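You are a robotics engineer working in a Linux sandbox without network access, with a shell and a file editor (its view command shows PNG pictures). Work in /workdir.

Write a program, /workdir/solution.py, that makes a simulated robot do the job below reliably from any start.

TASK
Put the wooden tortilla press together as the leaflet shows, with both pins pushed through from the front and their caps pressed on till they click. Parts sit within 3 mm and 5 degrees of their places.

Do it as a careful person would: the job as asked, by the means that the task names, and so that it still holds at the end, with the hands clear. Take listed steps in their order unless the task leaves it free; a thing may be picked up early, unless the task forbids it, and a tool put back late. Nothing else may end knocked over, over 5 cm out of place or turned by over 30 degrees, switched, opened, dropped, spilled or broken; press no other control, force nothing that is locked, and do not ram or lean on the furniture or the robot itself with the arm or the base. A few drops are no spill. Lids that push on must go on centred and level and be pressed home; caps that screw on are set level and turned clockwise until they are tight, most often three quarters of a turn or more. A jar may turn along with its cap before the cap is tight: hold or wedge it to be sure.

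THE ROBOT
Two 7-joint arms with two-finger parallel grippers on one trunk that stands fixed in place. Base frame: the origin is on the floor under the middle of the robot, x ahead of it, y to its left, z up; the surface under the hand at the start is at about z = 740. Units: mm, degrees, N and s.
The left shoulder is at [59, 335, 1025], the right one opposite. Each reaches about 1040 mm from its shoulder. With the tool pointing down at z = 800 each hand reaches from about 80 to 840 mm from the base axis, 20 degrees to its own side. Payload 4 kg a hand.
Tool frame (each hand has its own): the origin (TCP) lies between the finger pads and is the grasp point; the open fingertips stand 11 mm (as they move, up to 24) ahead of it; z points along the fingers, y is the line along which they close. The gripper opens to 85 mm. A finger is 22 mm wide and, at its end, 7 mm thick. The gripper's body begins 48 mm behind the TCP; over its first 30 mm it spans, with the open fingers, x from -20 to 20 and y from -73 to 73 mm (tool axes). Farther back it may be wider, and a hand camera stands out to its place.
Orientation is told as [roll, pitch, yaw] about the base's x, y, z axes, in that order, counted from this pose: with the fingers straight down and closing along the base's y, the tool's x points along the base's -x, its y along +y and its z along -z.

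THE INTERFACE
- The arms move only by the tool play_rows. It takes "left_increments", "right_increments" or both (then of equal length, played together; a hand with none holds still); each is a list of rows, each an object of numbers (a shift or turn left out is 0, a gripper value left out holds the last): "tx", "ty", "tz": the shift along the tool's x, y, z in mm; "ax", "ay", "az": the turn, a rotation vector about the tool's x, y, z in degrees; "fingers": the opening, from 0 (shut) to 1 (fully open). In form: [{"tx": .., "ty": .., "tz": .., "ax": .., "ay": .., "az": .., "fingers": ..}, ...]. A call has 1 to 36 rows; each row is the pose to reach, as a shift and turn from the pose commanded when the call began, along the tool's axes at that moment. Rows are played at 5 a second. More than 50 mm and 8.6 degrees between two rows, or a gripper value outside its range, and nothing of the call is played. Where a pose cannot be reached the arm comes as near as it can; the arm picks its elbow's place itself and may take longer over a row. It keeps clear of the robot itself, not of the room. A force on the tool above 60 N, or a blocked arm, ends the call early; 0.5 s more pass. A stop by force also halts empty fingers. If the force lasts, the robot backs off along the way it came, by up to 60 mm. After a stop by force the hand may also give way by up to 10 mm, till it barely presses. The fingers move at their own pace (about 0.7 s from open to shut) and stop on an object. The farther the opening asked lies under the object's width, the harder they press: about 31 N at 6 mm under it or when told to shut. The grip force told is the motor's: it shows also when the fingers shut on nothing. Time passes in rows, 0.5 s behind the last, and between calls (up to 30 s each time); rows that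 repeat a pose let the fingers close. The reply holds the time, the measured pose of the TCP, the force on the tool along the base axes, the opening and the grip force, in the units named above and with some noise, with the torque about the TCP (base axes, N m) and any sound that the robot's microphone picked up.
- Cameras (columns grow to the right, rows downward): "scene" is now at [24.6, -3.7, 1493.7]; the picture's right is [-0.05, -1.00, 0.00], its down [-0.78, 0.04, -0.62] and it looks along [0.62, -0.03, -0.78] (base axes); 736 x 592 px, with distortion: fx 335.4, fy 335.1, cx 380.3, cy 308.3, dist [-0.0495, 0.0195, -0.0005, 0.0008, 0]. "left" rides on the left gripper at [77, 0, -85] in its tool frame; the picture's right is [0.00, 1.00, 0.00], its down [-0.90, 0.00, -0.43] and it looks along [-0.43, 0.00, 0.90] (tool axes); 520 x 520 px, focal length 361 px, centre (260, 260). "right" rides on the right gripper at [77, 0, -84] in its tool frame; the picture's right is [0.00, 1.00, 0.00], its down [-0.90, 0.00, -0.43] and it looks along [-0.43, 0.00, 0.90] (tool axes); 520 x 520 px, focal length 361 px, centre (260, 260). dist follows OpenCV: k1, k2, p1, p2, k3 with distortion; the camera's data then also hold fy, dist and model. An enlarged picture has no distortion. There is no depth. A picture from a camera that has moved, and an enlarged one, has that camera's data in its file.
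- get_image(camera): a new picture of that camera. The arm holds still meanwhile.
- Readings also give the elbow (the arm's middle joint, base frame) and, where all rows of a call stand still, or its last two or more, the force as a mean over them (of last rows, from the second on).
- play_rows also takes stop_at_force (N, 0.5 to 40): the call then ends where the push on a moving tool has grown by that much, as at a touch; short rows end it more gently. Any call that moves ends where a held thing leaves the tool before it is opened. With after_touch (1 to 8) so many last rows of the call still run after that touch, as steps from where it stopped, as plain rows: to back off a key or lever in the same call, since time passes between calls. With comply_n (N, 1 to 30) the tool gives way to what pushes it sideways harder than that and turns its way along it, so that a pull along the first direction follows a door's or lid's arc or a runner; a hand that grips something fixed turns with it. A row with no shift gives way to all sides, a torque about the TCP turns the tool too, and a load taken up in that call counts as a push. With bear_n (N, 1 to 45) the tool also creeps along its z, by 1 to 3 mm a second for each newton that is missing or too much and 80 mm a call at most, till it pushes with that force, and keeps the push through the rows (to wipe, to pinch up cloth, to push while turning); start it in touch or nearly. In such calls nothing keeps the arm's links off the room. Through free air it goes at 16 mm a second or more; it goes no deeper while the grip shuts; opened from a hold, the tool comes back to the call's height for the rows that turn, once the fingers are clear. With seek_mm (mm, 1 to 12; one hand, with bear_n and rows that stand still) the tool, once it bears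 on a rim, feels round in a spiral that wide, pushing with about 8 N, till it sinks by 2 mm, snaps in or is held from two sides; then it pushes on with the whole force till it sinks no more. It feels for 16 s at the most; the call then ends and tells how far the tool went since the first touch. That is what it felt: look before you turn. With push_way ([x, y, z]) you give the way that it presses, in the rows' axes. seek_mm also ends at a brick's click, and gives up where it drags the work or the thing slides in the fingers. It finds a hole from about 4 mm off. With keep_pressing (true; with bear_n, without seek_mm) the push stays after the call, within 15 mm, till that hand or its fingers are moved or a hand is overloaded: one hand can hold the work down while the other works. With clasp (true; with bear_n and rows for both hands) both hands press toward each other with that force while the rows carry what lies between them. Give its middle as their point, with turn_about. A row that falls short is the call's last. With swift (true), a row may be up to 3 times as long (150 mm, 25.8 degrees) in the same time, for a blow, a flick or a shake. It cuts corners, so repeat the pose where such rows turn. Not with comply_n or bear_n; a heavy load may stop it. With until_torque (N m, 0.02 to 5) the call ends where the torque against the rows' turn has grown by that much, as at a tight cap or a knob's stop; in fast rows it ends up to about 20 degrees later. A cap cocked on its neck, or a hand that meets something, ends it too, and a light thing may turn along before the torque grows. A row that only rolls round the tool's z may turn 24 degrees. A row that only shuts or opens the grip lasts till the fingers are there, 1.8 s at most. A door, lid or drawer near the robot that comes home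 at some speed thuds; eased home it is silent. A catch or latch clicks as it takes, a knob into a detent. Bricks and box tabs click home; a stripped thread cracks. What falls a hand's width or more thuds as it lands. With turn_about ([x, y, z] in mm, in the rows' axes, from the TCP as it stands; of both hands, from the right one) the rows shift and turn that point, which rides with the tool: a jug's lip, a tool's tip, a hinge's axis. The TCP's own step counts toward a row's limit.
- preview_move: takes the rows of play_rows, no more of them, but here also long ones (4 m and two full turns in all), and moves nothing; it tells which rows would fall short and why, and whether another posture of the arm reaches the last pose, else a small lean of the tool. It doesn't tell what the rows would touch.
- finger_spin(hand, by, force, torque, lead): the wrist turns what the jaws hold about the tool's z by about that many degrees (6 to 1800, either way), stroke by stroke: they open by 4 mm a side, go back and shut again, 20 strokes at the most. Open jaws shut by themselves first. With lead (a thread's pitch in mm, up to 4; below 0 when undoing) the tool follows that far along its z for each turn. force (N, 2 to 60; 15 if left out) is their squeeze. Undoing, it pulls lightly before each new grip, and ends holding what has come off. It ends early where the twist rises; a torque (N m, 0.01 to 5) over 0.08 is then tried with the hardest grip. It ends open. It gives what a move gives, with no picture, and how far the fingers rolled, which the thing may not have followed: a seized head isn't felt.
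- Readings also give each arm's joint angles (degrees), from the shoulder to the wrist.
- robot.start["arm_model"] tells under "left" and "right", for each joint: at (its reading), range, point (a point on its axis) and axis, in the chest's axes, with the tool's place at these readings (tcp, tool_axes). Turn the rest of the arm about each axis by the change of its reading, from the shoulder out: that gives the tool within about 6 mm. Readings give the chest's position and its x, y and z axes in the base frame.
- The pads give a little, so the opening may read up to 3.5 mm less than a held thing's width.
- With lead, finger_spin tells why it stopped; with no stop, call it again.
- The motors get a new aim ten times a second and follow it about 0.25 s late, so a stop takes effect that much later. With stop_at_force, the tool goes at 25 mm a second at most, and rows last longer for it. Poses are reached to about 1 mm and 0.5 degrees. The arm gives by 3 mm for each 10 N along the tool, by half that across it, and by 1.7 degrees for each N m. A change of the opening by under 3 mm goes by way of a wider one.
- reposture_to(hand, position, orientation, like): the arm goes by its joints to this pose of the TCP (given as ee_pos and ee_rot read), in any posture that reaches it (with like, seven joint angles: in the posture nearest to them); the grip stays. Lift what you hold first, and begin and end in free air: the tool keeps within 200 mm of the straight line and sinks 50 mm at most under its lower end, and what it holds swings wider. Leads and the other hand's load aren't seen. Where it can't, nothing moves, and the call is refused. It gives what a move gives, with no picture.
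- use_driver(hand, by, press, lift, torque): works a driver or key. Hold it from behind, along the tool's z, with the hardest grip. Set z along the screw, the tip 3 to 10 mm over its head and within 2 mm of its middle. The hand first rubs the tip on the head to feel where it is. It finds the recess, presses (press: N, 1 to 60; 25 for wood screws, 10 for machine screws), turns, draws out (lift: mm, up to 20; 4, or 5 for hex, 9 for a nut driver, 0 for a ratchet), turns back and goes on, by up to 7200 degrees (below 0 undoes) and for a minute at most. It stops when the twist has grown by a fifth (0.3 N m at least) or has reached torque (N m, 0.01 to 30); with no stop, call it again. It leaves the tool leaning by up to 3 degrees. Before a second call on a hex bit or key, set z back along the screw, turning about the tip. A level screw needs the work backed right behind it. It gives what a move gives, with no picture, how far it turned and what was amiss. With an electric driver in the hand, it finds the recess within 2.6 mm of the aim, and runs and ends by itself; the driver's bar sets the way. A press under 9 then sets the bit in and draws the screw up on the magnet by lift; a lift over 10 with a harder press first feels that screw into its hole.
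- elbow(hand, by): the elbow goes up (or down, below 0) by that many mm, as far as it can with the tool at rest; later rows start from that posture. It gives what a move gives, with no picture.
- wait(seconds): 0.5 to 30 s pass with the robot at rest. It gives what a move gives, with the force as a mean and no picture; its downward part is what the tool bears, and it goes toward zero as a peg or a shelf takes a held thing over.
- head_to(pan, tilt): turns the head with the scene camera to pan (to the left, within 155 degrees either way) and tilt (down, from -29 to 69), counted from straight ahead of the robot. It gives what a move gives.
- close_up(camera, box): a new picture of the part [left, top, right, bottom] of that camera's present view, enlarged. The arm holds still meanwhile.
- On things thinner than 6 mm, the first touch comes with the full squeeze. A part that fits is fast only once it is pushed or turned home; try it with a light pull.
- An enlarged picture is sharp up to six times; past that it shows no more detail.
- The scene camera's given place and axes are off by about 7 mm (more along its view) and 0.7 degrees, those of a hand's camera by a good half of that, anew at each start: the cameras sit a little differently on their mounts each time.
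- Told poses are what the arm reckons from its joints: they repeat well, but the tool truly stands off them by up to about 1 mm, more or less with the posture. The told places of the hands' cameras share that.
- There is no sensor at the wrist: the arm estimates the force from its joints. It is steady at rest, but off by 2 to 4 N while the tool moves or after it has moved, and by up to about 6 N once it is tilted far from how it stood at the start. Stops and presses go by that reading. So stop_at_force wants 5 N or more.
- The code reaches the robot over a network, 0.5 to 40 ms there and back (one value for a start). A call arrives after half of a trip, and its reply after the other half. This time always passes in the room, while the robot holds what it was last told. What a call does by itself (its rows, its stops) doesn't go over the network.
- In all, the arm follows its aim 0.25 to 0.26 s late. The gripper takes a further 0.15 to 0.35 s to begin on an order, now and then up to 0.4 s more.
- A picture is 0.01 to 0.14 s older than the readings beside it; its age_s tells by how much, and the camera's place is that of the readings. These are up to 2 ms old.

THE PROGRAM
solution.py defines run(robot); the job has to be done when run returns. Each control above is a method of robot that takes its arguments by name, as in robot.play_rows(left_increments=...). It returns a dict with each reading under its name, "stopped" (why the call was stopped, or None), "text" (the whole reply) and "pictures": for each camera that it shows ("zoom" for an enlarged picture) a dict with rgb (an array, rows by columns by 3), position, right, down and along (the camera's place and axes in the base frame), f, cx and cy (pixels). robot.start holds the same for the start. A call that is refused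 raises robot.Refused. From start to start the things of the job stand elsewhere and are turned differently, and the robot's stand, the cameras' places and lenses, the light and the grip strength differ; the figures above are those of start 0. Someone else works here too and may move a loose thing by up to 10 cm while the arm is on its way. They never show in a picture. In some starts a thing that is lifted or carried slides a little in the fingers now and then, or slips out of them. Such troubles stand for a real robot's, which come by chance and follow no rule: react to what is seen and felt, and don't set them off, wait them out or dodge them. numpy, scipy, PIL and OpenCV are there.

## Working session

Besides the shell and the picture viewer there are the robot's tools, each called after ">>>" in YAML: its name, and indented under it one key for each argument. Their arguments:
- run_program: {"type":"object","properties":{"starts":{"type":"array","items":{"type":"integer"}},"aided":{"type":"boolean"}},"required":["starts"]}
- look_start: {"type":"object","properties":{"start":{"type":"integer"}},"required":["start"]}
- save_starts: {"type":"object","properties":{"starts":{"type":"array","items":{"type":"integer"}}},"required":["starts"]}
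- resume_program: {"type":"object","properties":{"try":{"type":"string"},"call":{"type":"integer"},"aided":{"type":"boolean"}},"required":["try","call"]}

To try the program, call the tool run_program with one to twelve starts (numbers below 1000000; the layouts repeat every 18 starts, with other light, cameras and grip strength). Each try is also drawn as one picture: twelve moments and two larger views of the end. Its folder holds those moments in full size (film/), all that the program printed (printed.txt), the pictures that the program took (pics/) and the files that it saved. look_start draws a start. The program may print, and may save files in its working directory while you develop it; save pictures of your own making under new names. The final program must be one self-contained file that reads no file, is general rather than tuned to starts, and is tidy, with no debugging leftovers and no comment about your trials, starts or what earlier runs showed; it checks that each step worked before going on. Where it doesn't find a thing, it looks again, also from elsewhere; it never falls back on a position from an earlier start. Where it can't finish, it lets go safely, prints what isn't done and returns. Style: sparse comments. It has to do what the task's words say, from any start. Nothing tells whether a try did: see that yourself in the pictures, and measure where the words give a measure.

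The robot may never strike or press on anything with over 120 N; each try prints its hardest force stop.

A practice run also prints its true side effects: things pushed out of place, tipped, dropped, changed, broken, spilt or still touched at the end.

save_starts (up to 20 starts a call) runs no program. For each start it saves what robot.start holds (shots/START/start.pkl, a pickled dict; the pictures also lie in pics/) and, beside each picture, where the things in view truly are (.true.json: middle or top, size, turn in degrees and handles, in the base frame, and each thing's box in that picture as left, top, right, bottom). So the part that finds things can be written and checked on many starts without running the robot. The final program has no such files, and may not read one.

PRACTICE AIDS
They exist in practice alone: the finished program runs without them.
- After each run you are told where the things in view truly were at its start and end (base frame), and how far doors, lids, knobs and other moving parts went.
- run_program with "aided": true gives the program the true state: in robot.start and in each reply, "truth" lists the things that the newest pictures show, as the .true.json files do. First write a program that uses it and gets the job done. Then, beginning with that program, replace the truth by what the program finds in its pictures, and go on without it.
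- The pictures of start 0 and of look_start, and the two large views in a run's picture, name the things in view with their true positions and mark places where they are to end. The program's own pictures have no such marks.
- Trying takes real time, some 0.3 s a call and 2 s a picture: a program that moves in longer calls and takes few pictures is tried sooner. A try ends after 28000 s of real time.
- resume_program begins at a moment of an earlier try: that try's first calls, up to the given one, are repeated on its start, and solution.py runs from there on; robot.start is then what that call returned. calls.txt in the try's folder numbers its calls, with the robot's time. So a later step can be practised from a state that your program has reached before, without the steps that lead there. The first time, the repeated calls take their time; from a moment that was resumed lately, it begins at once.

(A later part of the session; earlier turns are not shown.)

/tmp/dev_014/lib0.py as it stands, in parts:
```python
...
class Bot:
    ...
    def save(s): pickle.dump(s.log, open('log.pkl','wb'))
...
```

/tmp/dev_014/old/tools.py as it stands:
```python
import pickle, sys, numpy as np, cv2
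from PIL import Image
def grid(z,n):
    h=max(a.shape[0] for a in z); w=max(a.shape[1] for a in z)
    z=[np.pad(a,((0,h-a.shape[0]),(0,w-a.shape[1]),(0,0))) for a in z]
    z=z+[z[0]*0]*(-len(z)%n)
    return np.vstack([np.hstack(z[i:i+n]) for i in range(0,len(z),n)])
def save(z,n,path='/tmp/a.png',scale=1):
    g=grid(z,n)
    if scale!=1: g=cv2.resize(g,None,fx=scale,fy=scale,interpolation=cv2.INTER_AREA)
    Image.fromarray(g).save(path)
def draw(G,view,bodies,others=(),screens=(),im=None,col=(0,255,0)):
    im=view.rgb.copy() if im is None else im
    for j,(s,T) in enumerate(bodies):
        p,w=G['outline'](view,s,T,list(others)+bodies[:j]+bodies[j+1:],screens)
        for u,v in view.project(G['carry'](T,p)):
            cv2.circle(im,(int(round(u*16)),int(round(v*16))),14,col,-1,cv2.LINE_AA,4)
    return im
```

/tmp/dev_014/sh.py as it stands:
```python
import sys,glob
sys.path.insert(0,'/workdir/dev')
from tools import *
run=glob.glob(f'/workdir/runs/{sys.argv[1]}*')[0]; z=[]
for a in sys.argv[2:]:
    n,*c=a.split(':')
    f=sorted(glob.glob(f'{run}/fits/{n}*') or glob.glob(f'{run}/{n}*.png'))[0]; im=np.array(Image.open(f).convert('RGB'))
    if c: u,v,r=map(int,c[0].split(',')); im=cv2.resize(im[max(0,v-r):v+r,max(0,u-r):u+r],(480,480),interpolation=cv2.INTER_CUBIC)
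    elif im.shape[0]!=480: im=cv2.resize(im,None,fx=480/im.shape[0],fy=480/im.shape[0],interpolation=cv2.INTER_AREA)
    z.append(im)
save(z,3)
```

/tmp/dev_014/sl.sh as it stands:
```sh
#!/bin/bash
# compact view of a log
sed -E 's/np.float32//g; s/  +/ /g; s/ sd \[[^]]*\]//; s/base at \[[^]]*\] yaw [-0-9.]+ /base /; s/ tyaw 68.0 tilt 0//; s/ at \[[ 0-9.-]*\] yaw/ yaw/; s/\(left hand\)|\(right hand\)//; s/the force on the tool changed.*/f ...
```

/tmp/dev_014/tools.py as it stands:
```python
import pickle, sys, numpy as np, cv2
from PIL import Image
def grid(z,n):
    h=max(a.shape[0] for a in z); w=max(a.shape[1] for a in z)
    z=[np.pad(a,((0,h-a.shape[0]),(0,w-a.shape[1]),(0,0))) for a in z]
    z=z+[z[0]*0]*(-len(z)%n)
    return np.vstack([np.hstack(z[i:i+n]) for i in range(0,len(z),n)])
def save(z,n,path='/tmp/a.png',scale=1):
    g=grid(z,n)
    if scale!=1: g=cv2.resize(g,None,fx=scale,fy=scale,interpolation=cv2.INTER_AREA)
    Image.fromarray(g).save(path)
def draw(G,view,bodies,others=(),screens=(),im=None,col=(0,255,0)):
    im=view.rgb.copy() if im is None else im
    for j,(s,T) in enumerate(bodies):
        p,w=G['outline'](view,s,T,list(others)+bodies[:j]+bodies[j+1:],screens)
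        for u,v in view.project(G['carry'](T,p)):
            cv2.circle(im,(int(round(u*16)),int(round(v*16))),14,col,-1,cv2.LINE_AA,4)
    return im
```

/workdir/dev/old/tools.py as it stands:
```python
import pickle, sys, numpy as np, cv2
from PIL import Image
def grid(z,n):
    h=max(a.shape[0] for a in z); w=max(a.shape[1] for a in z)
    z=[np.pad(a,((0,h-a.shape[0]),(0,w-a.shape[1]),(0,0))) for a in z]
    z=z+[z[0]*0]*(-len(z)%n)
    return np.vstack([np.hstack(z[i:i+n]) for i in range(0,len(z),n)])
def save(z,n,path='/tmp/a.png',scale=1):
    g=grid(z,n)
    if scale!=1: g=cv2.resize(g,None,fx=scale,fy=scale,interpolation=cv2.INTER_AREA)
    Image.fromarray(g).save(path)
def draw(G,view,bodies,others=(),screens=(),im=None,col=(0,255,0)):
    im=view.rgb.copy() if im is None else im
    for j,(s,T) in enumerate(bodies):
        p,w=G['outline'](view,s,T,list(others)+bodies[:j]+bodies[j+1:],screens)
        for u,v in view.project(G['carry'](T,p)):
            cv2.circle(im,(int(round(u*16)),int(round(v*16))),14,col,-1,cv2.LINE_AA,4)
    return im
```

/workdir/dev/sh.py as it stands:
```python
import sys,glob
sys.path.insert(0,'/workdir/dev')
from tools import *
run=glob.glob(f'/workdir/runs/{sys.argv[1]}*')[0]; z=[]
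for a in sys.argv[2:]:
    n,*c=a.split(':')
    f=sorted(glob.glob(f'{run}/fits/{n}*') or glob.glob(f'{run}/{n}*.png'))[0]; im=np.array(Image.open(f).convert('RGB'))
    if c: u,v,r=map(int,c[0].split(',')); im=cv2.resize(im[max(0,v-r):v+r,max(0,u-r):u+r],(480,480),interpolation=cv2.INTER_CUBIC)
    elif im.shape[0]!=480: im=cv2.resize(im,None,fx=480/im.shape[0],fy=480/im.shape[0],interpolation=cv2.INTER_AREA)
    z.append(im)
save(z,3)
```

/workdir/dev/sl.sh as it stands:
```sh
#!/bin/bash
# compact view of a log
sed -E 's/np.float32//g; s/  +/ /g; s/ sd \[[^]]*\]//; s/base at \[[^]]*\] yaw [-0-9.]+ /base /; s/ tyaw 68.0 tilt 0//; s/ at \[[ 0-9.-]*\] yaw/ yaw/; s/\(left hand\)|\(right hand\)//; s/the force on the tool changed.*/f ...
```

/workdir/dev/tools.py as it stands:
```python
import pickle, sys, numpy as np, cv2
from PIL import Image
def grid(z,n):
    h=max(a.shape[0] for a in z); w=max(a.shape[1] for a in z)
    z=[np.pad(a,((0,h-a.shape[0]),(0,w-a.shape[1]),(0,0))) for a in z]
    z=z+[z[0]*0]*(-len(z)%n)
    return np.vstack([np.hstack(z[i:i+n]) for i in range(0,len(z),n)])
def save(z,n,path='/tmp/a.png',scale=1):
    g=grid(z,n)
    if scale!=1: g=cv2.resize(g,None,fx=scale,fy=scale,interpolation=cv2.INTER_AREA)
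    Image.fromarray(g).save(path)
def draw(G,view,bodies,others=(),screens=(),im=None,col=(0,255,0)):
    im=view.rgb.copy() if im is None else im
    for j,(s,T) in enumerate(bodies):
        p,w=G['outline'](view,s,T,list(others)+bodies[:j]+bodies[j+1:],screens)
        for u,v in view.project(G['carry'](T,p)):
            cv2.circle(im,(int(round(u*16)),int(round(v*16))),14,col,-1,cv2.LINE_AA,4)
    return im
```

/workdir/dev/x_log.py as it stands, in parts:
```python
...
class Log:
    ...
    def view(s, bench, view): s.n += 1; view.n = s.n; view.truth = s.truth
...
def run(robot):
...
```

```bash
cd /workdir; dev/sl.sh runs/015_start5/log.txt | grep -n -B7 -A5 TROUBLE | cut -c1-230; echo; dev/sl.sh runs/015_start15/log.txt | grep -n -B7 -A5 TROUBLE | cut -c1-230
```

```text
97-[122 t249] fit ['left48', 'scene49'] q 0.90 [0.96 0.87] base dx [0 0 0. 0 0 -0.] sh 0.86/322 ERR [-0.6 0.2 -0.2] tyaw 4.0 tilt 0
98- lever post yaw 4.1 dx [-0.1 0.2 -0.1 -0.2 0 0.3] sh 0.95/91 ERR [-0.5 -0.6 -0.9] tyaw 5.0 tilt 0
99-[122 t249] VERIFY front lever post [-0.12 0.33 -0.07] 0.39 0.95 91.0
100-[122 t249] === ADVANCE lid real 557 cpu 31
101-[122 t249] PLAN lid right 2.67 tilts 9.94 9.96 grip [118.25 0 37.9 ] [0.98 0 0.17] 
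102-[128 t260] fit ['right51'] q 0.96 [0.96] lid yaw -16.3 dx [-1. -1.1 0.4 0 0 0.1] sh 0.96/248 ERR [-0.3 0.4 0.6] tyaw -16.0 tilt 0
103-[132 t270] ! play_rows stopped in row 9 : the held thing left the tool; the commanded pose is now the measured one []
104:[132 t270] TROUBLE the lid slipped out of the fingers
105-[134 t274] === ADVANCE lid real 605 cpu 33
106-[135 t274] seek lid [0.7, 0.58, 0.41, 0.17] 0.79
107-[135 t274] fit ['scene53'] q 0.79 [0.79] lid yaw -16.3 dx [-0.7 0.4 -0.1 0 0. -0.6] sh 0.79/340 ERR [0.7 1.3 0.1] tyaw -16.0 tilt 0
108-[135 t274] PLAN lid right 2.62 tilts 0.04 0.05 grip [120. 0 38.06] [1. 0 0.] 
109-[139 t281] seek lid [0.7, 0.59, 0.44] 0.9
--
177-[222 t454] ! play_rows None ['heard: snap']
178-[222 t454] push 3.5 at [-0.06 -1.13 -0.32] F [-1.04 2.47 2.71]
179-[227 t462] === ADVANCE lever real 951 cpu 58
180-[227 t462] PLAN lever right 3.54 tilts 15.0 15.05 grip [114.27 0 15.93] [ 0.97 0 -0.26] 
181-[234 t481] fit rejected ['right89'] q 0.71 [0.71] lever yaw 153.3 dx [-0.2 1.6 0.3 0 0 0 ] sh 0.71/137 ERR [-1.1 0.2 0.3] tyaw -27.0 tilt 0
182-[234 t481] seek lever [0.59, 0.56, 0.51, 0.4, 0.42, 0.45] 0.84
183-[234 t481] fit ['right89'] q 0.84 [0.84] lever yaw 153.3 dx [-0.7 1.8 4.1 1.5 0.7 -3.5] sh 0.84/145 ERR [-1.6 0.4 4.1] tyaw -27.0 tilt 0
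184:[238 t491] TROUBLE the fingers missed the lever
185-[242 t499] review: missing lever -0.7690401 1.0
186-[242 t499] seek lever [0.6, 0.52, 0.42, 0.33] 0.83
187-[242 t499] fit ['scene90'] q 0.83 [0.83] lever yaw 148.0 dx [-2.3 4. 0 0 0 -0.5] sh 0.83/208 ERR [ 0.7 -1.1 0 ] tyaw -32.0 tilt 0
188-[242 t499] === ADVANCE lever real 1000 cpu 62
189-[242 t499] PLAN lever left 4.49 tilts 0.0 0.11 grip [110. 0 16.49] [-1. 0 -0.] 

176-[202 t355] fit ['right87'] q 0.98 [0.98] cap yaw 0.5 dx [ 0.7 0.6 0 0 0 -0.2] sh 0.98/126 ERR [0.8 0.2 0.2] tyaw -89.0 tilt 90
177-[209 t370] === ADVANCE hinge cap real 906 cpu 51
178-[209 t370] PLAN hinge cap right 3.79 tilts 0.2 15.0 grip [16. 0 18.06] [1. 0 0.] 
179-[213 t392] fit ['right89'] q 0.77 [0.77] cap yaw 0.4 dx [ 1.5 1.6 -0.1 0 0 0.1] sh 0.77/86 ERR [ 0.8 -0.2 1.9] tyaw -90.0 tilt 90
180-[220 t405] sight [0 0 -0.] shares base:0.89/344 lid:0.86/538 post:0.93/80 post:0.96/83 block:0.72/75 block:0.88/34 pin:0.80/71
181-[220 t405] fit ['right90', 'scene91'] q 0.86 [0.8 0.88] base dx [ 0 0.1 0.1 0 0 0. ] sh 0.89/344 ERR [-0.2 0.1 -0.1] tyaw -33.0 tilt 0
182- cap yaw 57.2 dx [-0.3 0 0. 0 0 0 ] sh 0.67/72 ERR [0.8 1.1 0.2] tyaw -34.0 tilt 90
183:[221 t407] TROUBLE the left arm has no free way
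184-[229 t424] === ADVANCE hinge cap real 1006 cpu 65
185-[229 t424] PLAN hinge cap left 2.82 tilts 15.2 14.79 grip [20.67 0 17.45] [-0.97 0 0.26] 
186-[234 t443] seek cap [0.8, 0.79, 0.77, 0.76, 0.66, 0.65, 0.63, 0.62, 0.61, 0.6, 0.6, 0.57, 0.5] 1.0
187-[234 t443] fit ['left94'] q 1.00 [1.] cap yaw 90.0 dx [-0.7 -0.4 0 0 0. -1.5] sh 1.00/90 ERR [ 0.8 0.6 0 ] tyaw 0.0 tilt 90
188-[242 t460] sight [0.6 0.6 0 ] shares base:0.88/322 lid:0.85/600 post:0.91/80 post:0.96/83 block:0.76/51 block:0.80/71 pin:0.84/91
```

```bash
cd /workdir; dev/sl.sh runs/015_start10/log.txt | grep -n -B7 -A1 TROUBLE | cut -c1-230; echo; dev/sl.sh runs/015_start14/log.txt | grep -n -B7 -A1 TROUBLE | cut -c1-230; echo;  dev/sl.sh runs/015_start16/log.txt | grep -n -B1000 -A4 TROUBLE | sed -n '33,$p' | cut -c1-200 | head -50
```

```text
74-[83 t162] PLAN back lever post left 0.27 tilts 0.01 0.07 grip [0 0 4.71] [-1. 0 -0.] 
75-[89 t174] fit ['left37'] q 0.89 [0.89] lever post yaw 108.5 dx [ 1.8 2.1 -0.1 0 0 3.4] sh 0.89/66 ERR [ 0.3 0.1 -0.5] tyaw -73.0 tilt 0
76-[96 t192] sight [-0.3 0.5 0.1] shares base:0.93/338 block:0.00/0 block:0.00/0
77-[96 t192] slid? [-0.06 -0.08 0 0.15 -0.04 0.03] 0.07 0.39 [ 0.92 0.17 1.02 -0.23 -0.43 0.06] 0.49 0.36 False
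78-[96 t192] slid far? [ 2.36 0.01 -4.64 0.06 0.94 -0.09] 0.58 0.58 False
79-[96 t192] fit rejected ['left38', 'scene39'] q 0.79 [0.65 0.9 ] base dx [ 0 -0.1 0.1 0 0 0 ] sh 0.92/338 ERR [-0.3 0.1 -0.2] tyaw -180.0 tilt 0
80- lever post yaw 179.9 dx [-0.1 -0.1 0 0.2 0 0 ] sh 0.39/113 ERR [-1. 0.2 -0.5] tyaw 0.0 tilt 0
81:[96 t192] TROUBLE the lever post could not be made out in the fingers
82-[105 t221] === ADVANCE back lever post real 491 cpu 33
--
84-[110 t237] seek lever post [0.41, 0.39] 0.92
85-[110 t237] fit ['right42'] q 0.92 [0.92] lever post yaw 0.1 dx [ 3.6 0.3 -0.1 0 0 0.1] sh 0.92/65 ERR [ 0.1 0 -0.5] tyaw -180.0 tilt 0
86-[117 t259] sight [-0.2 0.1 0 ] shares base:0.95/356 block:0.33/5 block:0.00/0
87-[117 t259] slid? [-0.06 -0.08 0.09 0.08 -0.19 0.1 ] 0.38 0.62 [-0.17 -0.05 0.33 0 -0.03 0.14] 0.38 0.63 False
88-[117 t259] slid far? [-0.1 -0.07 -0.19 -0.05 -0.47 -0.18] 0.5 0.7 False
89-[117 t259] fit rejected ['right43', 'scene44'] q 0.82 [0.68 0.93] base dx [ 0.1 -0.6 0.1 0 0 0 ] sh 0.89/356 ERR [-0.5 -0.3 -0.1] tyaw -180.0 tilt 0
90- lever post yaw -179.7 dx [-0.1 -0.1 0.1 0.1 -0.2 0.1] sh 0.62/125 ERR [-0.4 0.1 -0.9] tyaw 0.0 tilt 0
91:[117 t259] TROUBLE the lever post could not be made out in the fingers
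92-[126 t290] === ADVANCE back lever post real 697 cpu 40

72-[82 t173] PLAN back lever post left 0.5 tilts 0.0 0.04 grip [0 0 4.71] [-1. 0 -0.] 
73-[85 t175] fit ['left37'] q 1.00 [1.] lever post yaw 106.1 dx [-0.2 0.2 -0.1 0 0 -0.9] sh 1.00/63 ERR [ 1.5 0.3 -0.5] tyaw 106.0 tilt 0
74-[93 t189] sight [ 0.2 -1.3 0 ] shares base:0.93/394 block:0.33/5 block:0.33/7
75-[93 t189] slid? [ 0.11 -0.08 0.1 0.1 0.01 -0.04] 0.32 0.5 [-0.27 -0.12 0.45 0.06 0.1 -0.07] 0.47 0.56 False
76-[93 t189] slid far? [ 3.52 -0.17 -3.98 -0.17 1.74 0.07] 0.68 0.8 False
77-[93 t189] fit rejected ['left38', 'scene39'] q 0.83 [0.75 0.91] base dx [ 0 0. 0 0 0 -0.] sh 0.93/394 ERR [ 1.5 -0.5 -0.5] tyaw 4.0 tilt 0
78- lever post yaw 3.8 dx [ 0.1 -0.1 0.1 0.1 0 0 ] sh 0.50/114 ERR [ 1. -0.2 -0.7] tyaw 4.0 tilt 0
79:[93 t189] TROUBLE the lever post could not be made out in the fingers
80-[102 t210] review: missing lever -0.7198781 1.0

33-[33 t61] PLAN back hinge block left 0.4 tilts 0.0 0.01 grip [0 0 14.71] [-1. 0 -0.] 
34-[37 t87] fit ['left19'] q 1.00 [1.] hinge block yaw 157.8 dx [ 0.6 0.5 0.1 0 0 -3.1] sh 1.00/58 ERR [ 1.1 -0.2 -0.4] tyaw 158.0 tilt 0
35-[44 t106] sight [0.1 0.9 0.1] shares base:0.93/599
36-[44 t106] fit ['left20', 'scene21'] q 0.92 [0.98 0.89] base dx [-0.1 0.1 0 0 0 0 ] sh 0.93/600 ERR [ 0.7 0 -0.1] tyaw 97.0 tilt 0
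37- hinge block yaw -83.2 dx [-0.3 0.2 -0.2 -0.1 -0.1 0.1] sh 0.79/72 ERR [ 0 0.9 -0.3] tyaw -83.0 tilt 0
38-[45 t111] go [ 0 0. 31.] at [-0.13 0 30.81] F [-2.3 0.17 -1.4 ] False
39-[47 t111] sight [ 0.1 -0.3 0 ] shares base:0.85/551
40-[47 t111] fit ['left22', 'scene23'] q 0.84 [0.75 0.88] base dx [ 0.4 0 -0.1 0 0 0 ] sh 0.86/552 ERR [ 1.2 -0.2 -0.4] tyaw 97.0 tilt 0
41- hinge block yaw -83.1 dx [0 0.1 0 0 0 0 ] sh 0.68/68 ERR [-0.2 1.5 0.1] tyaw -83.0 tilt 0
42-[48 t112] go [ 0 0. 31.] at [ 0.65 0.29 31.48] F [-0.79 -3.23 -2. ] False
43-[49 t114] ! play_rows stopped in row 8 : force
44-[49 t114] go [ 0 0. -2.] at [-0.58 0.33 21.28] F [-1.41 -0.84 0.6 ] True
45-[50 t116] go [ 0 0. 31.] at [ 0.71 -0.14 31.28] F [-0.22 -1.89 -1.8 ] False
46-[52 t116] sight [-0.5 -0.3 0 ] shares base:0.88/551
47-[52 t116] fit ['left24', 'scene25'] q 0.85 [0.85 0.85] base dx [0 0 0 0 0. 0.] sh 0.88/551 ERR [ 0.6 -0.5 -0.4] tyaw 97.0 tilt 0
48- hinge block yaw -83.1 dx [0 0.1 0 0 0 0 ] sh 0.64/69 ERR [-0.6 1.1 0.3] tyaw -83.0 tilt 0
49-[53 t117] go [ 0 0. 31.] at [ 0.46 0.29 31.1 ] F [-1.64 -1.92 -0.7 ] False
50-[54 t119] ! play_rows stopped in row 8 : force
51-[54 t119] go [ 0 0. -2.] at [-0.43 0.07 21.6 ] F [-0.98 -2.3 -0.6 ] True
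52-[55 t120] go [ 0 0. 31.] at [ 0.62 0.16 30.6 ] F [ 1.23 -1.56 0.6 ] False
53-[57 t120] sight [ 0.3 0.2 0 ] shares base:0.91/552
54-[57 t120] fit ['left26', 'scene27'] q 0.89 [0.93 0.88] base dx [-0.1 0 -0.1 0 0 0 ] sh 0.91/553 ERR [-0.2 -0.3 -0.6] tyaw 97.0 tilt 0
55- hinge block yaw -83.5 dx [-0.2 0.1 -0.1 0 -0.1 0 ] sh 0.75/68 ERR [ 0.2 0.7 -0.3] tyaw -84.0 tilt 0
56-[58 t121] go [ 0 0. 31.] at [ 1.15 -0.05 30.64] F [ 1.4 -0.97 0.9 ] False
57-[59 t123] ! play_rows stopped in row 7 : force
58-[59 t123] go [ 2. 0 -2.] at [ 2.36 0.2 23.04] F [-1.24 -1.97 0.9 ] True
59-[60 t124] go [ 0 0. 31.] at [ 0.14 -0.93 30.94] F [-0.71 -3.44 -2.2 ] False
60-[62 t124] sight [ 0.1 0 0 ] shares base:0.91/552
61-[62 t124] slid? [-0.19 0.05 -0.04 -0.01 -0.08 0.03] 0.62 0.56 [-1.06 0.09 0.39 -0.02 -0.69 0.05] 0.6 0.71 True
62-[62 t124] fit ['left28', 'scene29'] q 0.89 [0.87 0.89] base dx [0 0 0 0 0. 0.] sh 0.91/552 ERR [-0.2 -0.3 -0.6] tyaw 97.0 tilt 0
63- hinge block yaw -83.1 dx [-1.1 0.1 0.4 0 -0.7 0.1] sh 0.71/65 ERR [ 0.4 -0.7 -0.6] tyaw -83.0 tilt 0
64-[63 t126] go [ 0 0. 31.] at [ 0.23 -0.78 30.76] F [-0.63 -1.94 -0.7 ] False
65-[64 t128] ! play_rows stopped in row 8 : force
66-[64 t128] go [-2. 0 -2.] at [-1.06 -0.38 20.07] F [ 1.8 -0.92 -2.2 ] True
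67-[65 t129] go [ 0 0. 31.] at [-0.57 0.17 32.26] F [-0.26 -1.38 -1.7 ] False
68-[67 t129] sight [-0.2 0.8 0.1] shares base:0.90/554
69-[67 t129] slid? [ 0.02 -0.03 0.02 0.03 0.04 0 ] 0.6 0.69 [-0.26 -0.02 0.19 0.02 0.64 0 ] 0.58 0.7 False
70-[67 t129] fit ['left30', 'scene31'] q 0.87 [0.84 0.89] base dx [0. 0 0. 0 0. 0.] sh 0.89/554 ERR [ 0.7 -0.5 -0.6] tyaw 97.0 tilt 0
71- hinge block yaw -83.2 dx [ 0 0 0 0. 0 0.] sh 0.69/65 ERR [ 0.3 -0.5 0.1] tyaw -83.0 tilt 1
72-[68 t130] go [ 0 0. 31.] at [-1.09 -0.14 30.94] F [ 0.76 -2.91 -0.5 ] False
73-[69 t132] ! play_rows stopped in row 8 : force
74-[69 t132] go [ 0 2. -2.] at [-0.31 2.87 22.54] F [ 1.16 -2.05 1.3 ] True
75-[70 t134] go [ 0 0. 31.] at [-0.03 -0.82 30.84] F [-1.64 -1.11 -1.2 ] False
76-[72 t134] sight [-0.2 -0.2 0 ] shares base:0.91/553
77-[72 t134] slid? [-0.15 0.01 -0.01 0.02 -0.03 0.02] 0.57 0.69 [-0.42 0.02 0.23 0.01 0.63 0.02] 0.6 0.72 False
78-[72 t134] fit ['left32', 'scene33'] q 0.89 [0.87 0.9 ] base dx [0. 0 0. 0 0. 0.] sh 0.91/553 ERR [ 0.5 -0.6 -0.6] tyaw 97.0 tilt 0
79- hinge block yaw -83.2 dx [-0.2 0 0 0 0 0 ] sh 0.69/65 ERR [ 0.2 -0.7 -0.3] tyaw -83.0 tilt 1
80-[73 t135] go [ 0 0. 31.] at [ 0.12 -0.57 30.7 ] F [-1.04 -1.08 -2.1 ] False
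81-[74 t137] ! play_rows stopped in row 9 : force
82-[74 t137] go [ 0 -2. -2.] at [ 0.17 -1.87 21.2 ] F [-1.02 -2.6 0.3 ] True
```

```bash
cd /workdir/dev; export PYTHONPATH=$PYTHONPATH:.; python3 sh.py 015_start0 020 021 pics/021:260,300,130; ls ../runs/015_start0/pics | sed -n 40,52p
```

```text
040_zoom.png
044_scene.json
044_scene.png
045_zoom.json
045_zoom.png
053_left.json
053_left.png
054_zoom.json
054_zoom.png
069_scene.json
069_scene.png
074_scene.json
074_scene.pngTraceback (most recent call last):
  File "/workdir/dev/sh.py", line 7, in <module>
    f=sorted(glob.glob(f'{run}/fits/{n}*') or glob.glob(f'{run}/{n}*.png'))[0]; im=np.array(Image.open(f).convert('RGB'))
      ~~~~~~~~~~~~~~~~~~~~~~~~~~~~~~~~~~~~~~~~~~~~~~~~~~~~~~~~~~~~~~~~~~~~~^^^
IndexError: list index out of range
```

View /tmp/a.png

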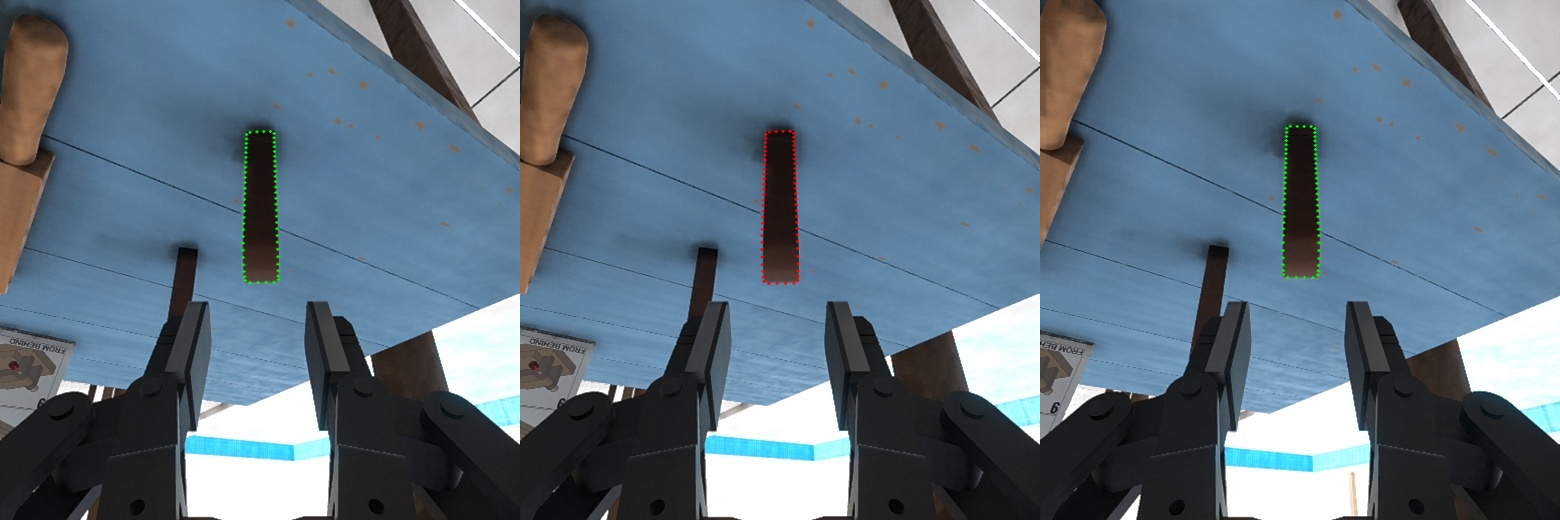

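```bash
cd /workdir/dev; export PYTHONPATH=$PYTHONPATH:.; python3 sh.py 015_start0 020 021 pics/043; cp /tmp/a.png /tmp/a1.png; python3 sh.py 015_start10 038 039 043; cp /tmp/a.png /tmp/a2.png;  python3 sh.py 015_start14 038 039 pics/092; python3 -c "
from PIL import Image
ims=[Image.open(f) for f in ('/tmp/a1.png','/tmp/a2.png','/tmp/a.png')]
W=max(i.width for i in ims); o=Image.new('RGB',(W,sum(i.height for i in ims))); y=0
for i in ims: o.paste(i,(0,y)); y+=i.height
o.save('/tmp/b.png')"
```

```text
Traceback (most recent call last):
  File "/workdir/dev/sh.py", line 7, in <module>
    f=sorted(glob.glob(f'{run}/fits/{n}*') or glob.glob(f'{run}/{n}*.png'))[0]; im=np.array(Image.open(f).convert('RGB'))
      ~~~~~~~~~~~~~~~~~~~~~~~~~~~~~~~~~~~~~~~~~~~~~~~~~~~~~~~~~~~~~~~~~~~~~^^^
IndexError: list index out of range
Traceback (most recent call last):
  File "/workdir/dev/sh.py", line 7, in <module>
    f=sorted(glob.glob(f'{run}/fits/{n}*') or glob.glob(f'{run}/{n}*.png'))[0]; im=np.array(Image.open(f).convert('RGB'))
      ~~~~~~~~~~~~~~~~~~~~~~~~~~~~~~~~~~~~~~~~~~~~~~~~~~~~~~~~~~~~~~~~~~~~~^^^
IndexError: list index out of range
```

View /tmp/b.png

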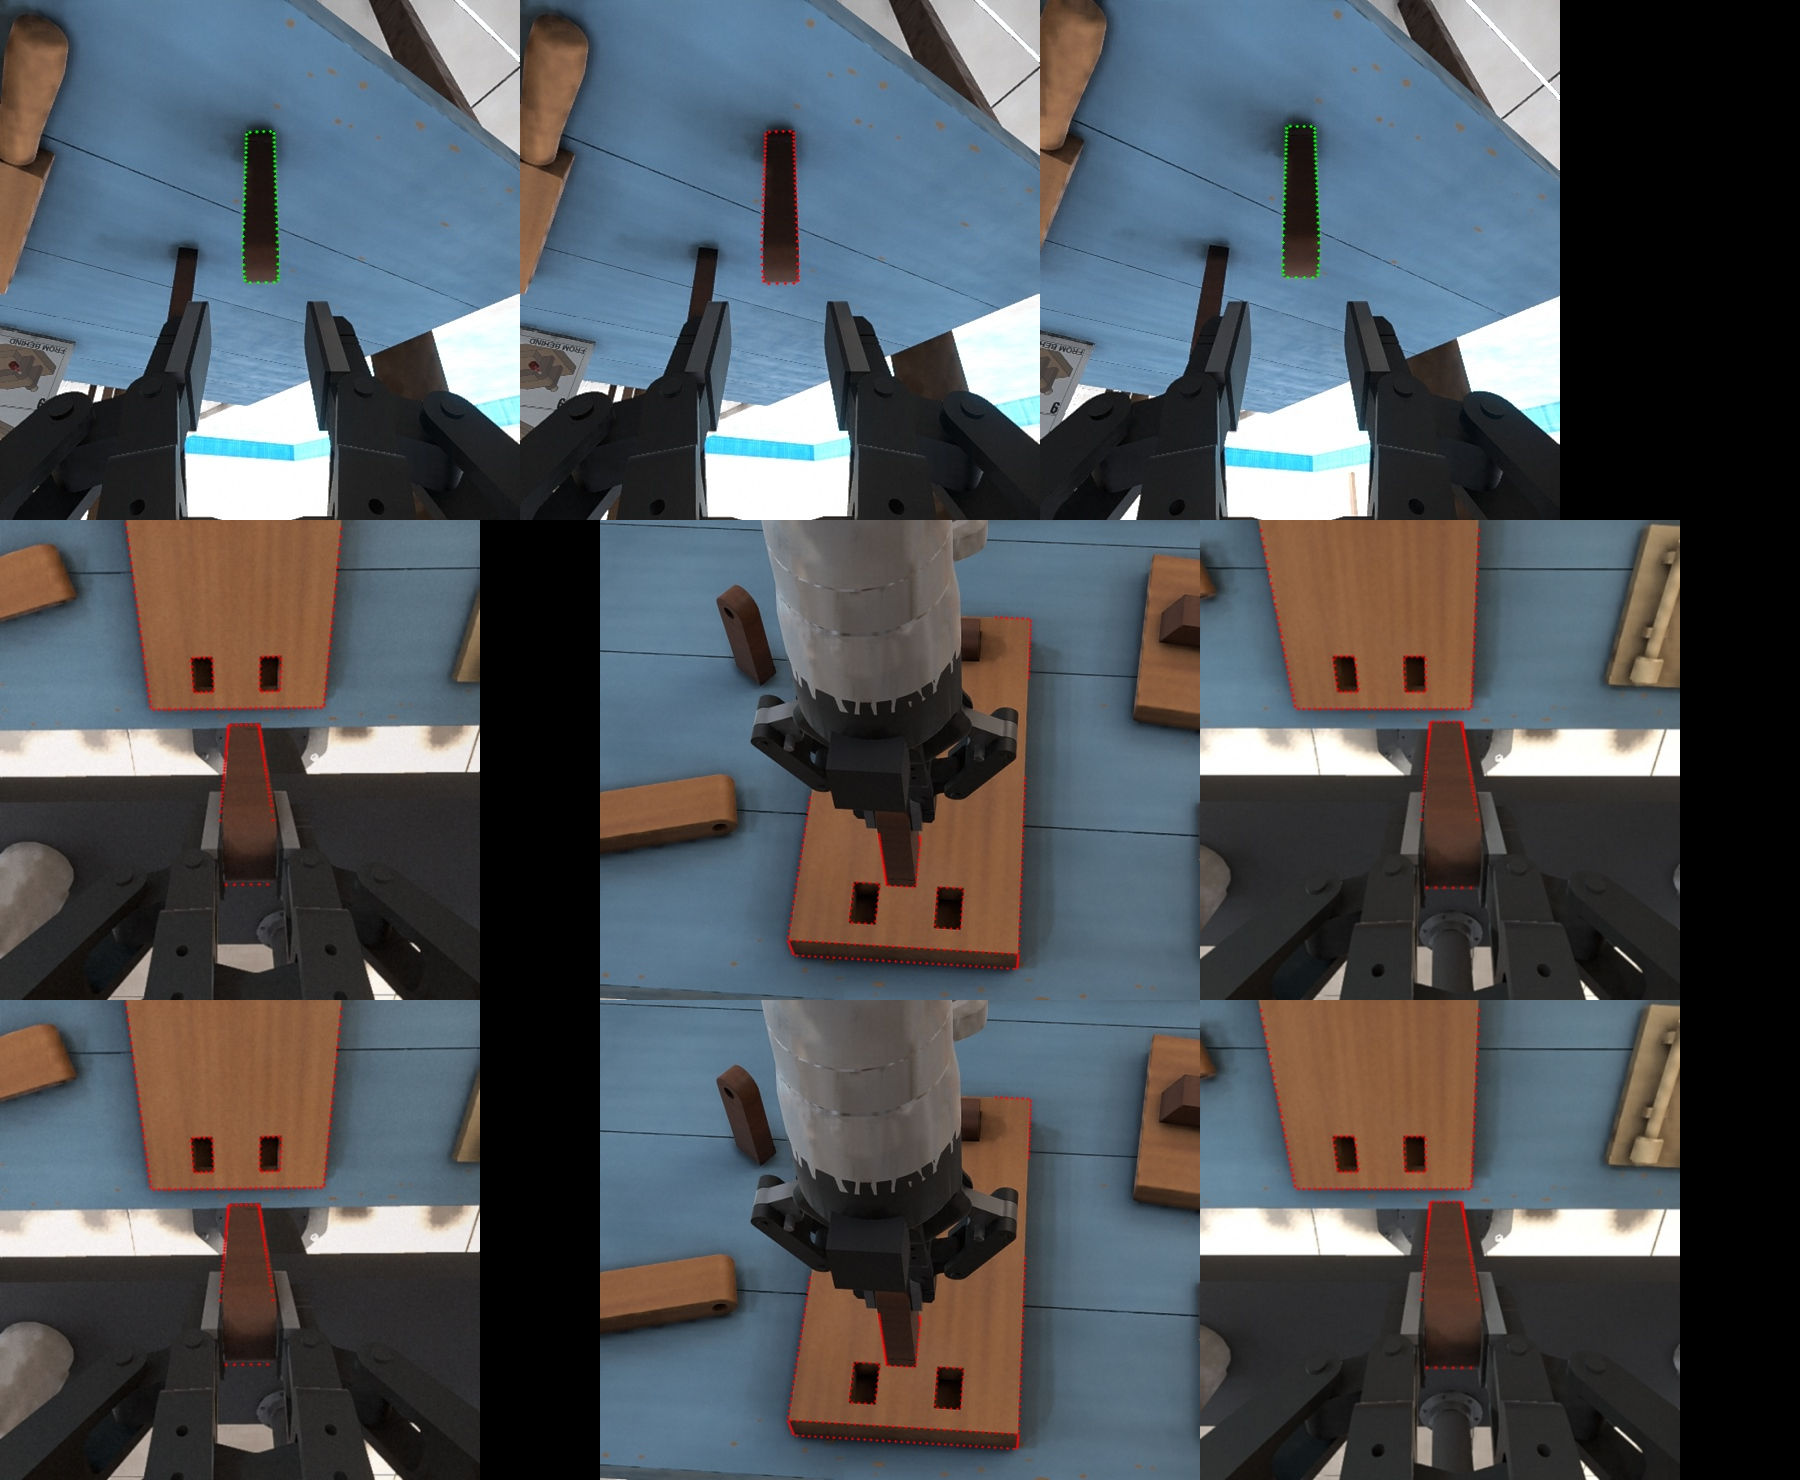

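```bash
cd /workdir/dev; cat c_vis.py; ls ../runs/015_start0/pics | head -60 | tr '\n' ' '
```

```text
# ---------------------------------------------------------------- fitting shapes to pictures

class View:
    """A picture; `told` is the camera's given pose, `screens` are the robot's parts that may hide things."""

    def __init__(self, picture, camera):
        axes = np.array([picture[k] for k in ("right", "down", "along")], float).T
        self.told = shift(*picture["position"])
        self.told[:3, :3] = Rotation.from_matrix(axes).as_matrix()
        self.camera, self.pose, self.screens = camera, self.told @ camera.mount, []
        self.focal = np.array([picture["f"], picture.get("fy") or picture["f"]], float)
        self.centre = np.array([picture["cx"], picture["cy"]], float) - 0.5
        self.dist = picture.get("dist")
        self.rgb = np.asarray(picture["rgb"])[..., :3]
        self.size = np.array(self.rgb.shape[1::-1])
        self._tones = None

    def tones(self):
        """Brightness and two colour ratios, all logarithmic; shadows hardly show in the ratios."""
        if self._tones is None:
            r, g, b = cv2.split(np.log(cv2.GaussianBlur(self.rgb.astype(np.float32), (0, 0), 0.7) + 12))
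            self._tones = cv2.merge([0.2 * (r + g + b), r - b, 1.5 * (r - g)])
        return self._tones

    def project(self, points, pose=None):
        pose = self.pose if pose is None else pose
        p = (points - pose[:3, 3]) @ pose[:3, :3]
        uv = p[..., :2] / np.maximum(p[..., 2:], 5.0)
        if self.dist is not None:
            r2 = np.minimum((uv * uv).sum(-1, keepdims=True), 2.5)
            uv = uv * (1 + self.dist[0] * r2 + self.dist[1] * r2 * r2)
        return uv * self.focal + self.centre

    def rays(self, pixels):
        raw = uv = (np.asarray(pixels, float) - self.centre) / self.focal
        if self.dist is not None:
            for _ in range(5):
                r2 = np.minimum((uv * uv).sum(-1, keepdims=True), 2.5)
                uv = raw / (1 + self.dist[0] * r2 + self.dist[1] * r2 * r2)
        return np.concatenate([uv, np.ones_like(uv[..., :1])], -1) @ self.pose[:3, :3].T

    def at_height(self, pixels, z):
        ray, eye = self.rays(pixels), self.pose[:3, 3]
        return eye + ray * ((z - eye[2]) / np.minimum(ray[..., 2:], -1e-3))

    def inside(self, pixels, border=0):
        return ((pixels >= border) & (pixels <= self.size - 1 - border)).all(-1)

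    def pixels_per_mm(self, points):
        return self.focal[0] / np.maximum((points - self.pose[:3, 3]) @ self.pose[:3, 2], 20.0)


def hidden(points, eye, bodies, margin):
    out = np.zeros(len(points), bool)
    for shape, T in bodies:
        p, e = carry(inv(T), points), carry(inv(T), eye)
        way = unit(p - e)
        for solid in shape.solids:
            near = np.linalg.norm(np.cross(solid.middle - e, way), axis=1) < solid.radius + margin + 1
            near &= ~out
            if near.any():
                out[near] = solid.hides(p[near], e, margin)
    return out


def outline(view, shape, T, others=()):
    """Points of the shape's visible edges and their directions, in the shape's axes."""
    eye = carry(inv(T), view.pose[:3, 3])
    facing = (shape.normals * unit(eye - shape.ends.mean(1))[:, None]).sum(2)
    rim = (facing.max(1) > 0) & (facing.min(1) <= 0)
    ends = shape.ends[rim | (shape.sharp & (facing.min(1) > 0.12))]
    scale = view.pixels_per_mm(carry(T, shape.middle))
    points, which = along(ends, np.clip(7.0 / scale, shape.radius / 70, 6.0))
    ways = unit(ends[:, 1] - ends[:, 0])[which]
    world = carry(T, points)
    keep = view.inside(view.project(world), 4) & ((world - view.pose[:3, 3]) @ view.pose[:3, 2] > 15)
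    keep &= np.linalg.norm(np.cross(ways, unit(eye - points)), axis=1) > 0.25
    points, ways, world = points[keep], ways[keep], world[keep]
    keep = ~hidden(world, view.pose[:3, 3], [(shape, T), *others], -0.25)
    keep &= ~hidden(world, view.pose[:3, 3], view.screens, 1.5)
    return points[keep], ways[keep]


def edge_profiles(view, T, points, ways, reach):
    """Strength of the picture's edges across the outline, from -reach to reach pixels."""
    pixels = view.project(carry(T, points))
    tangent = unit(view.project(carry(T, points + 0.1 * ways)) - pixels)
    normal = tangent[:, ::-1] * (1, -1)
    offsets = np.arange(-reach - 2, reach + 3)
    tones = 0
    for side in (-2.4, -1.2, 0, 1.2, 2.4):
        at = ((pixels + side * tangent)[:, None] + offsets[:, None] * normal[:, None]).astype(np.float32)
        tones = tones + cv2.remap(view.tones(), at, None, cv2.INTER_LINEAR, borderMode=cv2.BORDER_REPLICATE) / 5
    return pixels, normal, np.linalg.norm(tones[:, 2:] - tones[:, :-2], axis=2)


def edge_matches(view, T, points, ways, reach_mm):
    scale = view.pixels_per_mm(carry(T, points))
    reach = np.maximum(reach_mm * scale, 2.0)
    most = int(min(np.ceil(reach.max()), 70))
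    pixels, normal, power = edge_profiles(view, T, points, ways, most)
    before, mid, after = power[:, :-2], power[:, 1:-1], power[:, 2:]
    offsets = np.arange(-most, most + 1)
    peak = (mid >= before) & (mid > after) & (np.abs(offsets) <= reach[:, None])
    score = peak * np.minimum(mid, 0.3) * np.exp(-(offsets / reach[:, None]) ** 2)
    n, k = np.arange(len(points)), score.argmax(1)
    a, b, c = before[n, k], mid[n, k], after[n, k]
    offset = offsets[k] + np.clip(0.5 * (a - c) / np.minimum(a - 2 * b + c, -1e-6), -0.5, 0.5)
    weight = np.clip((b - 0.025) / 0.1, 0, 1) * (score[n, k] > 0)
    return pixels + offset[:, None] * normal, normal, weight, scale


class Fit:
    """Moves shapes till their edges lie on those of the pictures.

    `layout(x)` gives, for each view, its camera pose and the (shape, pose) pairs to match;
    `spread` is how far each number of x is expected to lie from zero.
    """

    def __init__(self, views, layout, spread, others, reach):
        self.views, self.layout, self.others = views, layout, others
        self.spread = np.asarray(spread, float)
        self.x, self.doubt = np.zeros(len(spread)), self.spread.copy()
        for within in (*np.geomspace(reach, 0.8, int(3 + 2 * np.log(reach))), 0.7):
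            self.improve(within)
        self.grade()

    def match(self, reach):
        matches = []
        for i, (view, (pose, bodies)) in enumerate(zip(self.views, self.layout(self.x))):
            view.pose = pose
            for j, (shape, T) in enumerate(bodies):
                points, ways = outline(view, shape, T, self.others + bodies[:j] + bodies[j + 1:])
                if len(points):
                    matches.append((i, j, points, *edge_matches(view, T, points, ways, reach)))
        return matches

    def misses(self, x, matches):
        scene = self.layout(x)
        return np.hstack([((self.views[i].project(carry(scene[i][1][j][1], points), scene[i][0]) - found)
                           * normal).sum(1) / scale for i, j, points, found, normal, _, scale in matches])

    def improve(self, reach):
        matches = self.match(reach)
        if not matches:
            return
        sure = np.hstack([m[5] for m in matches])
        pixel = 1 / np.hstack([m[6] for m in matches])
        miss = self.misses(self.x, matches)
        free = self.spread > 0
        x, trust = self.x[free], self.spread[free] ** -2
        slope = np.stack([self.misses(self.x + 0.01 * e, matches) - miss for e in np.eye(len(free))[free]], 1) * 100
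        step = np.zeros(len(x))
        for soft in (0.6, 0.4, 0.3, 0.25):
            weight = sure / (1 + ((miss + slope @ step) / np.maximum(soft * reach, 0.5 * pixel)) ** 2) ** 2
            weight /= 1 + 4 * pixel ** 2
            normal = slope.T @ (slope * weight[:, None]) + np.diag(trust)
            step = -np.linalg.solve(normal, slope.T @ (weight * miss) + x * trust)
        self.x[free] += step
        self.doubt[free] = np.sqrt(np.diag(np.linalg.inv(normal)))

    def grade(self):
        """Per view and body, the number of outline points and how many of them lie on an edge."""
        self.count, self.hits = np.zeros((2, len(self.views), len(self.layout(self.x)[0][1])))
        for m in self.match(1.2):
            on = np.abs(self.misses(self.x, [m])) < np.maximum(0.5, 1.0 / m[6])
            self.count[m[:2]], self.hits[m[:2]] = len(on), (on * np.minimum(1, 2 * m[5])).sum()
        self.quality = self.hits.sum() / max(self.count.sum(), 20)
        self.share = self.hits.sum(0) / np.maximum(self.count.sum(0), 15)
000_left.json 000_left.png 000_right.json 000_right.png 000_scene.json 000_scene.png 004_scene.json 004_scene.png 005_zoom.json 005_zoom.png 006_zoom.json 006_zoom.png 007_zoom.json 007_zoom.png 010_left.json 010_left.png 012_left.json 012_left.png 015_left.json 015_left.png 018_left.json 018_left.png 024_right.json 024_right.png 027_right.json 027_right.png 030_right.json 030_right.png 032_right.json 032_right.png 036_zoom.json 036_zoom.png 037_scene.json 037_scene.png 038_zoom.json 038_zoom.png 039_zoom.json 039_zoom.png 040_zoom.json 040_zoom.png 044_scene.json 044_scene.png 045_zoom.json 045_zoom.png 053_left.json 053_left.png 054_zoom.json 054_zoom.png 069_scene.json 069_scene.png 074_scene.json 074_scene.png 075_zoom.json 075_zoom.png 077_scene.json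 077_scene.png 078_zoom.json 078_zoom.png 085_left.json 085_left.png 
```

```bash
cd /workdir/dev; export PYTHONPATH=$PYTHONPATH:.; cat > /tmp/pv.py <<'E'
import sys,glob,os,cv2,numpy as np
# usage: run:view[:u,v,r[,gain]][f]  (view number as in the log; suffix f = the fit overlay)
z=[]
for a in sys.argv[1:]:
    run,n,*c=a.split(':'); d=glob.glob(f'/workdir/runs/{run.replace("s","_start")}')[0]
    if n.endswith('f') or n.endswith('r'):
        fs=sorted(glob.glob(f'{d}/fits/{int(n[:-1]):03d}*')); f=fs[-1] if n[-1]=='r' else fs[0]
    else: f=d+'/pics/'+[f for f in sorted(os.listdir(d+'/pics')) if f.endswith('png') and f[:3]!='000'][int(n)-1]
    im=cv2.imread(f)
    if c:
        u,v,r,*g=map(float,c[0].split(',')); u,v,r=int(u),int(v),int(r); im=cv2.resize(im[max(0,v-r):v+r,max(0,u-r):u+r],(480,480),interpolation=cv2.INTER_CUBIC)
        if g: im=np.clip(255*(im/255)**(1/g[0]),0,255).astype(np.uint8)
    else: im=cv2.resize(im,None,fx=480/im.shape[0],fy=480/im.shape[0],interpolation=cv2.INTER_AREA)
    z.append(im)
rows=[np.hstack(z[i:i+3]) for i in range(0,len(z),3)]; W=max(r.shape[1] for r in rows)
cv2.imwrite('/tmp/a.png',np.vstack([np.pad(r,((0,0),(0,W-r.shape[1]),(0,0))) for r in rows]))
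E
cp /tmp/pv.py pv.py; python3 pv.py 015s0:20f 015s0:21f 015s0:20:260,330,110,1.6 015s16:22f 015s16:22:260,320,110,1.6 015s16:23f
```

```text
(no output)
```

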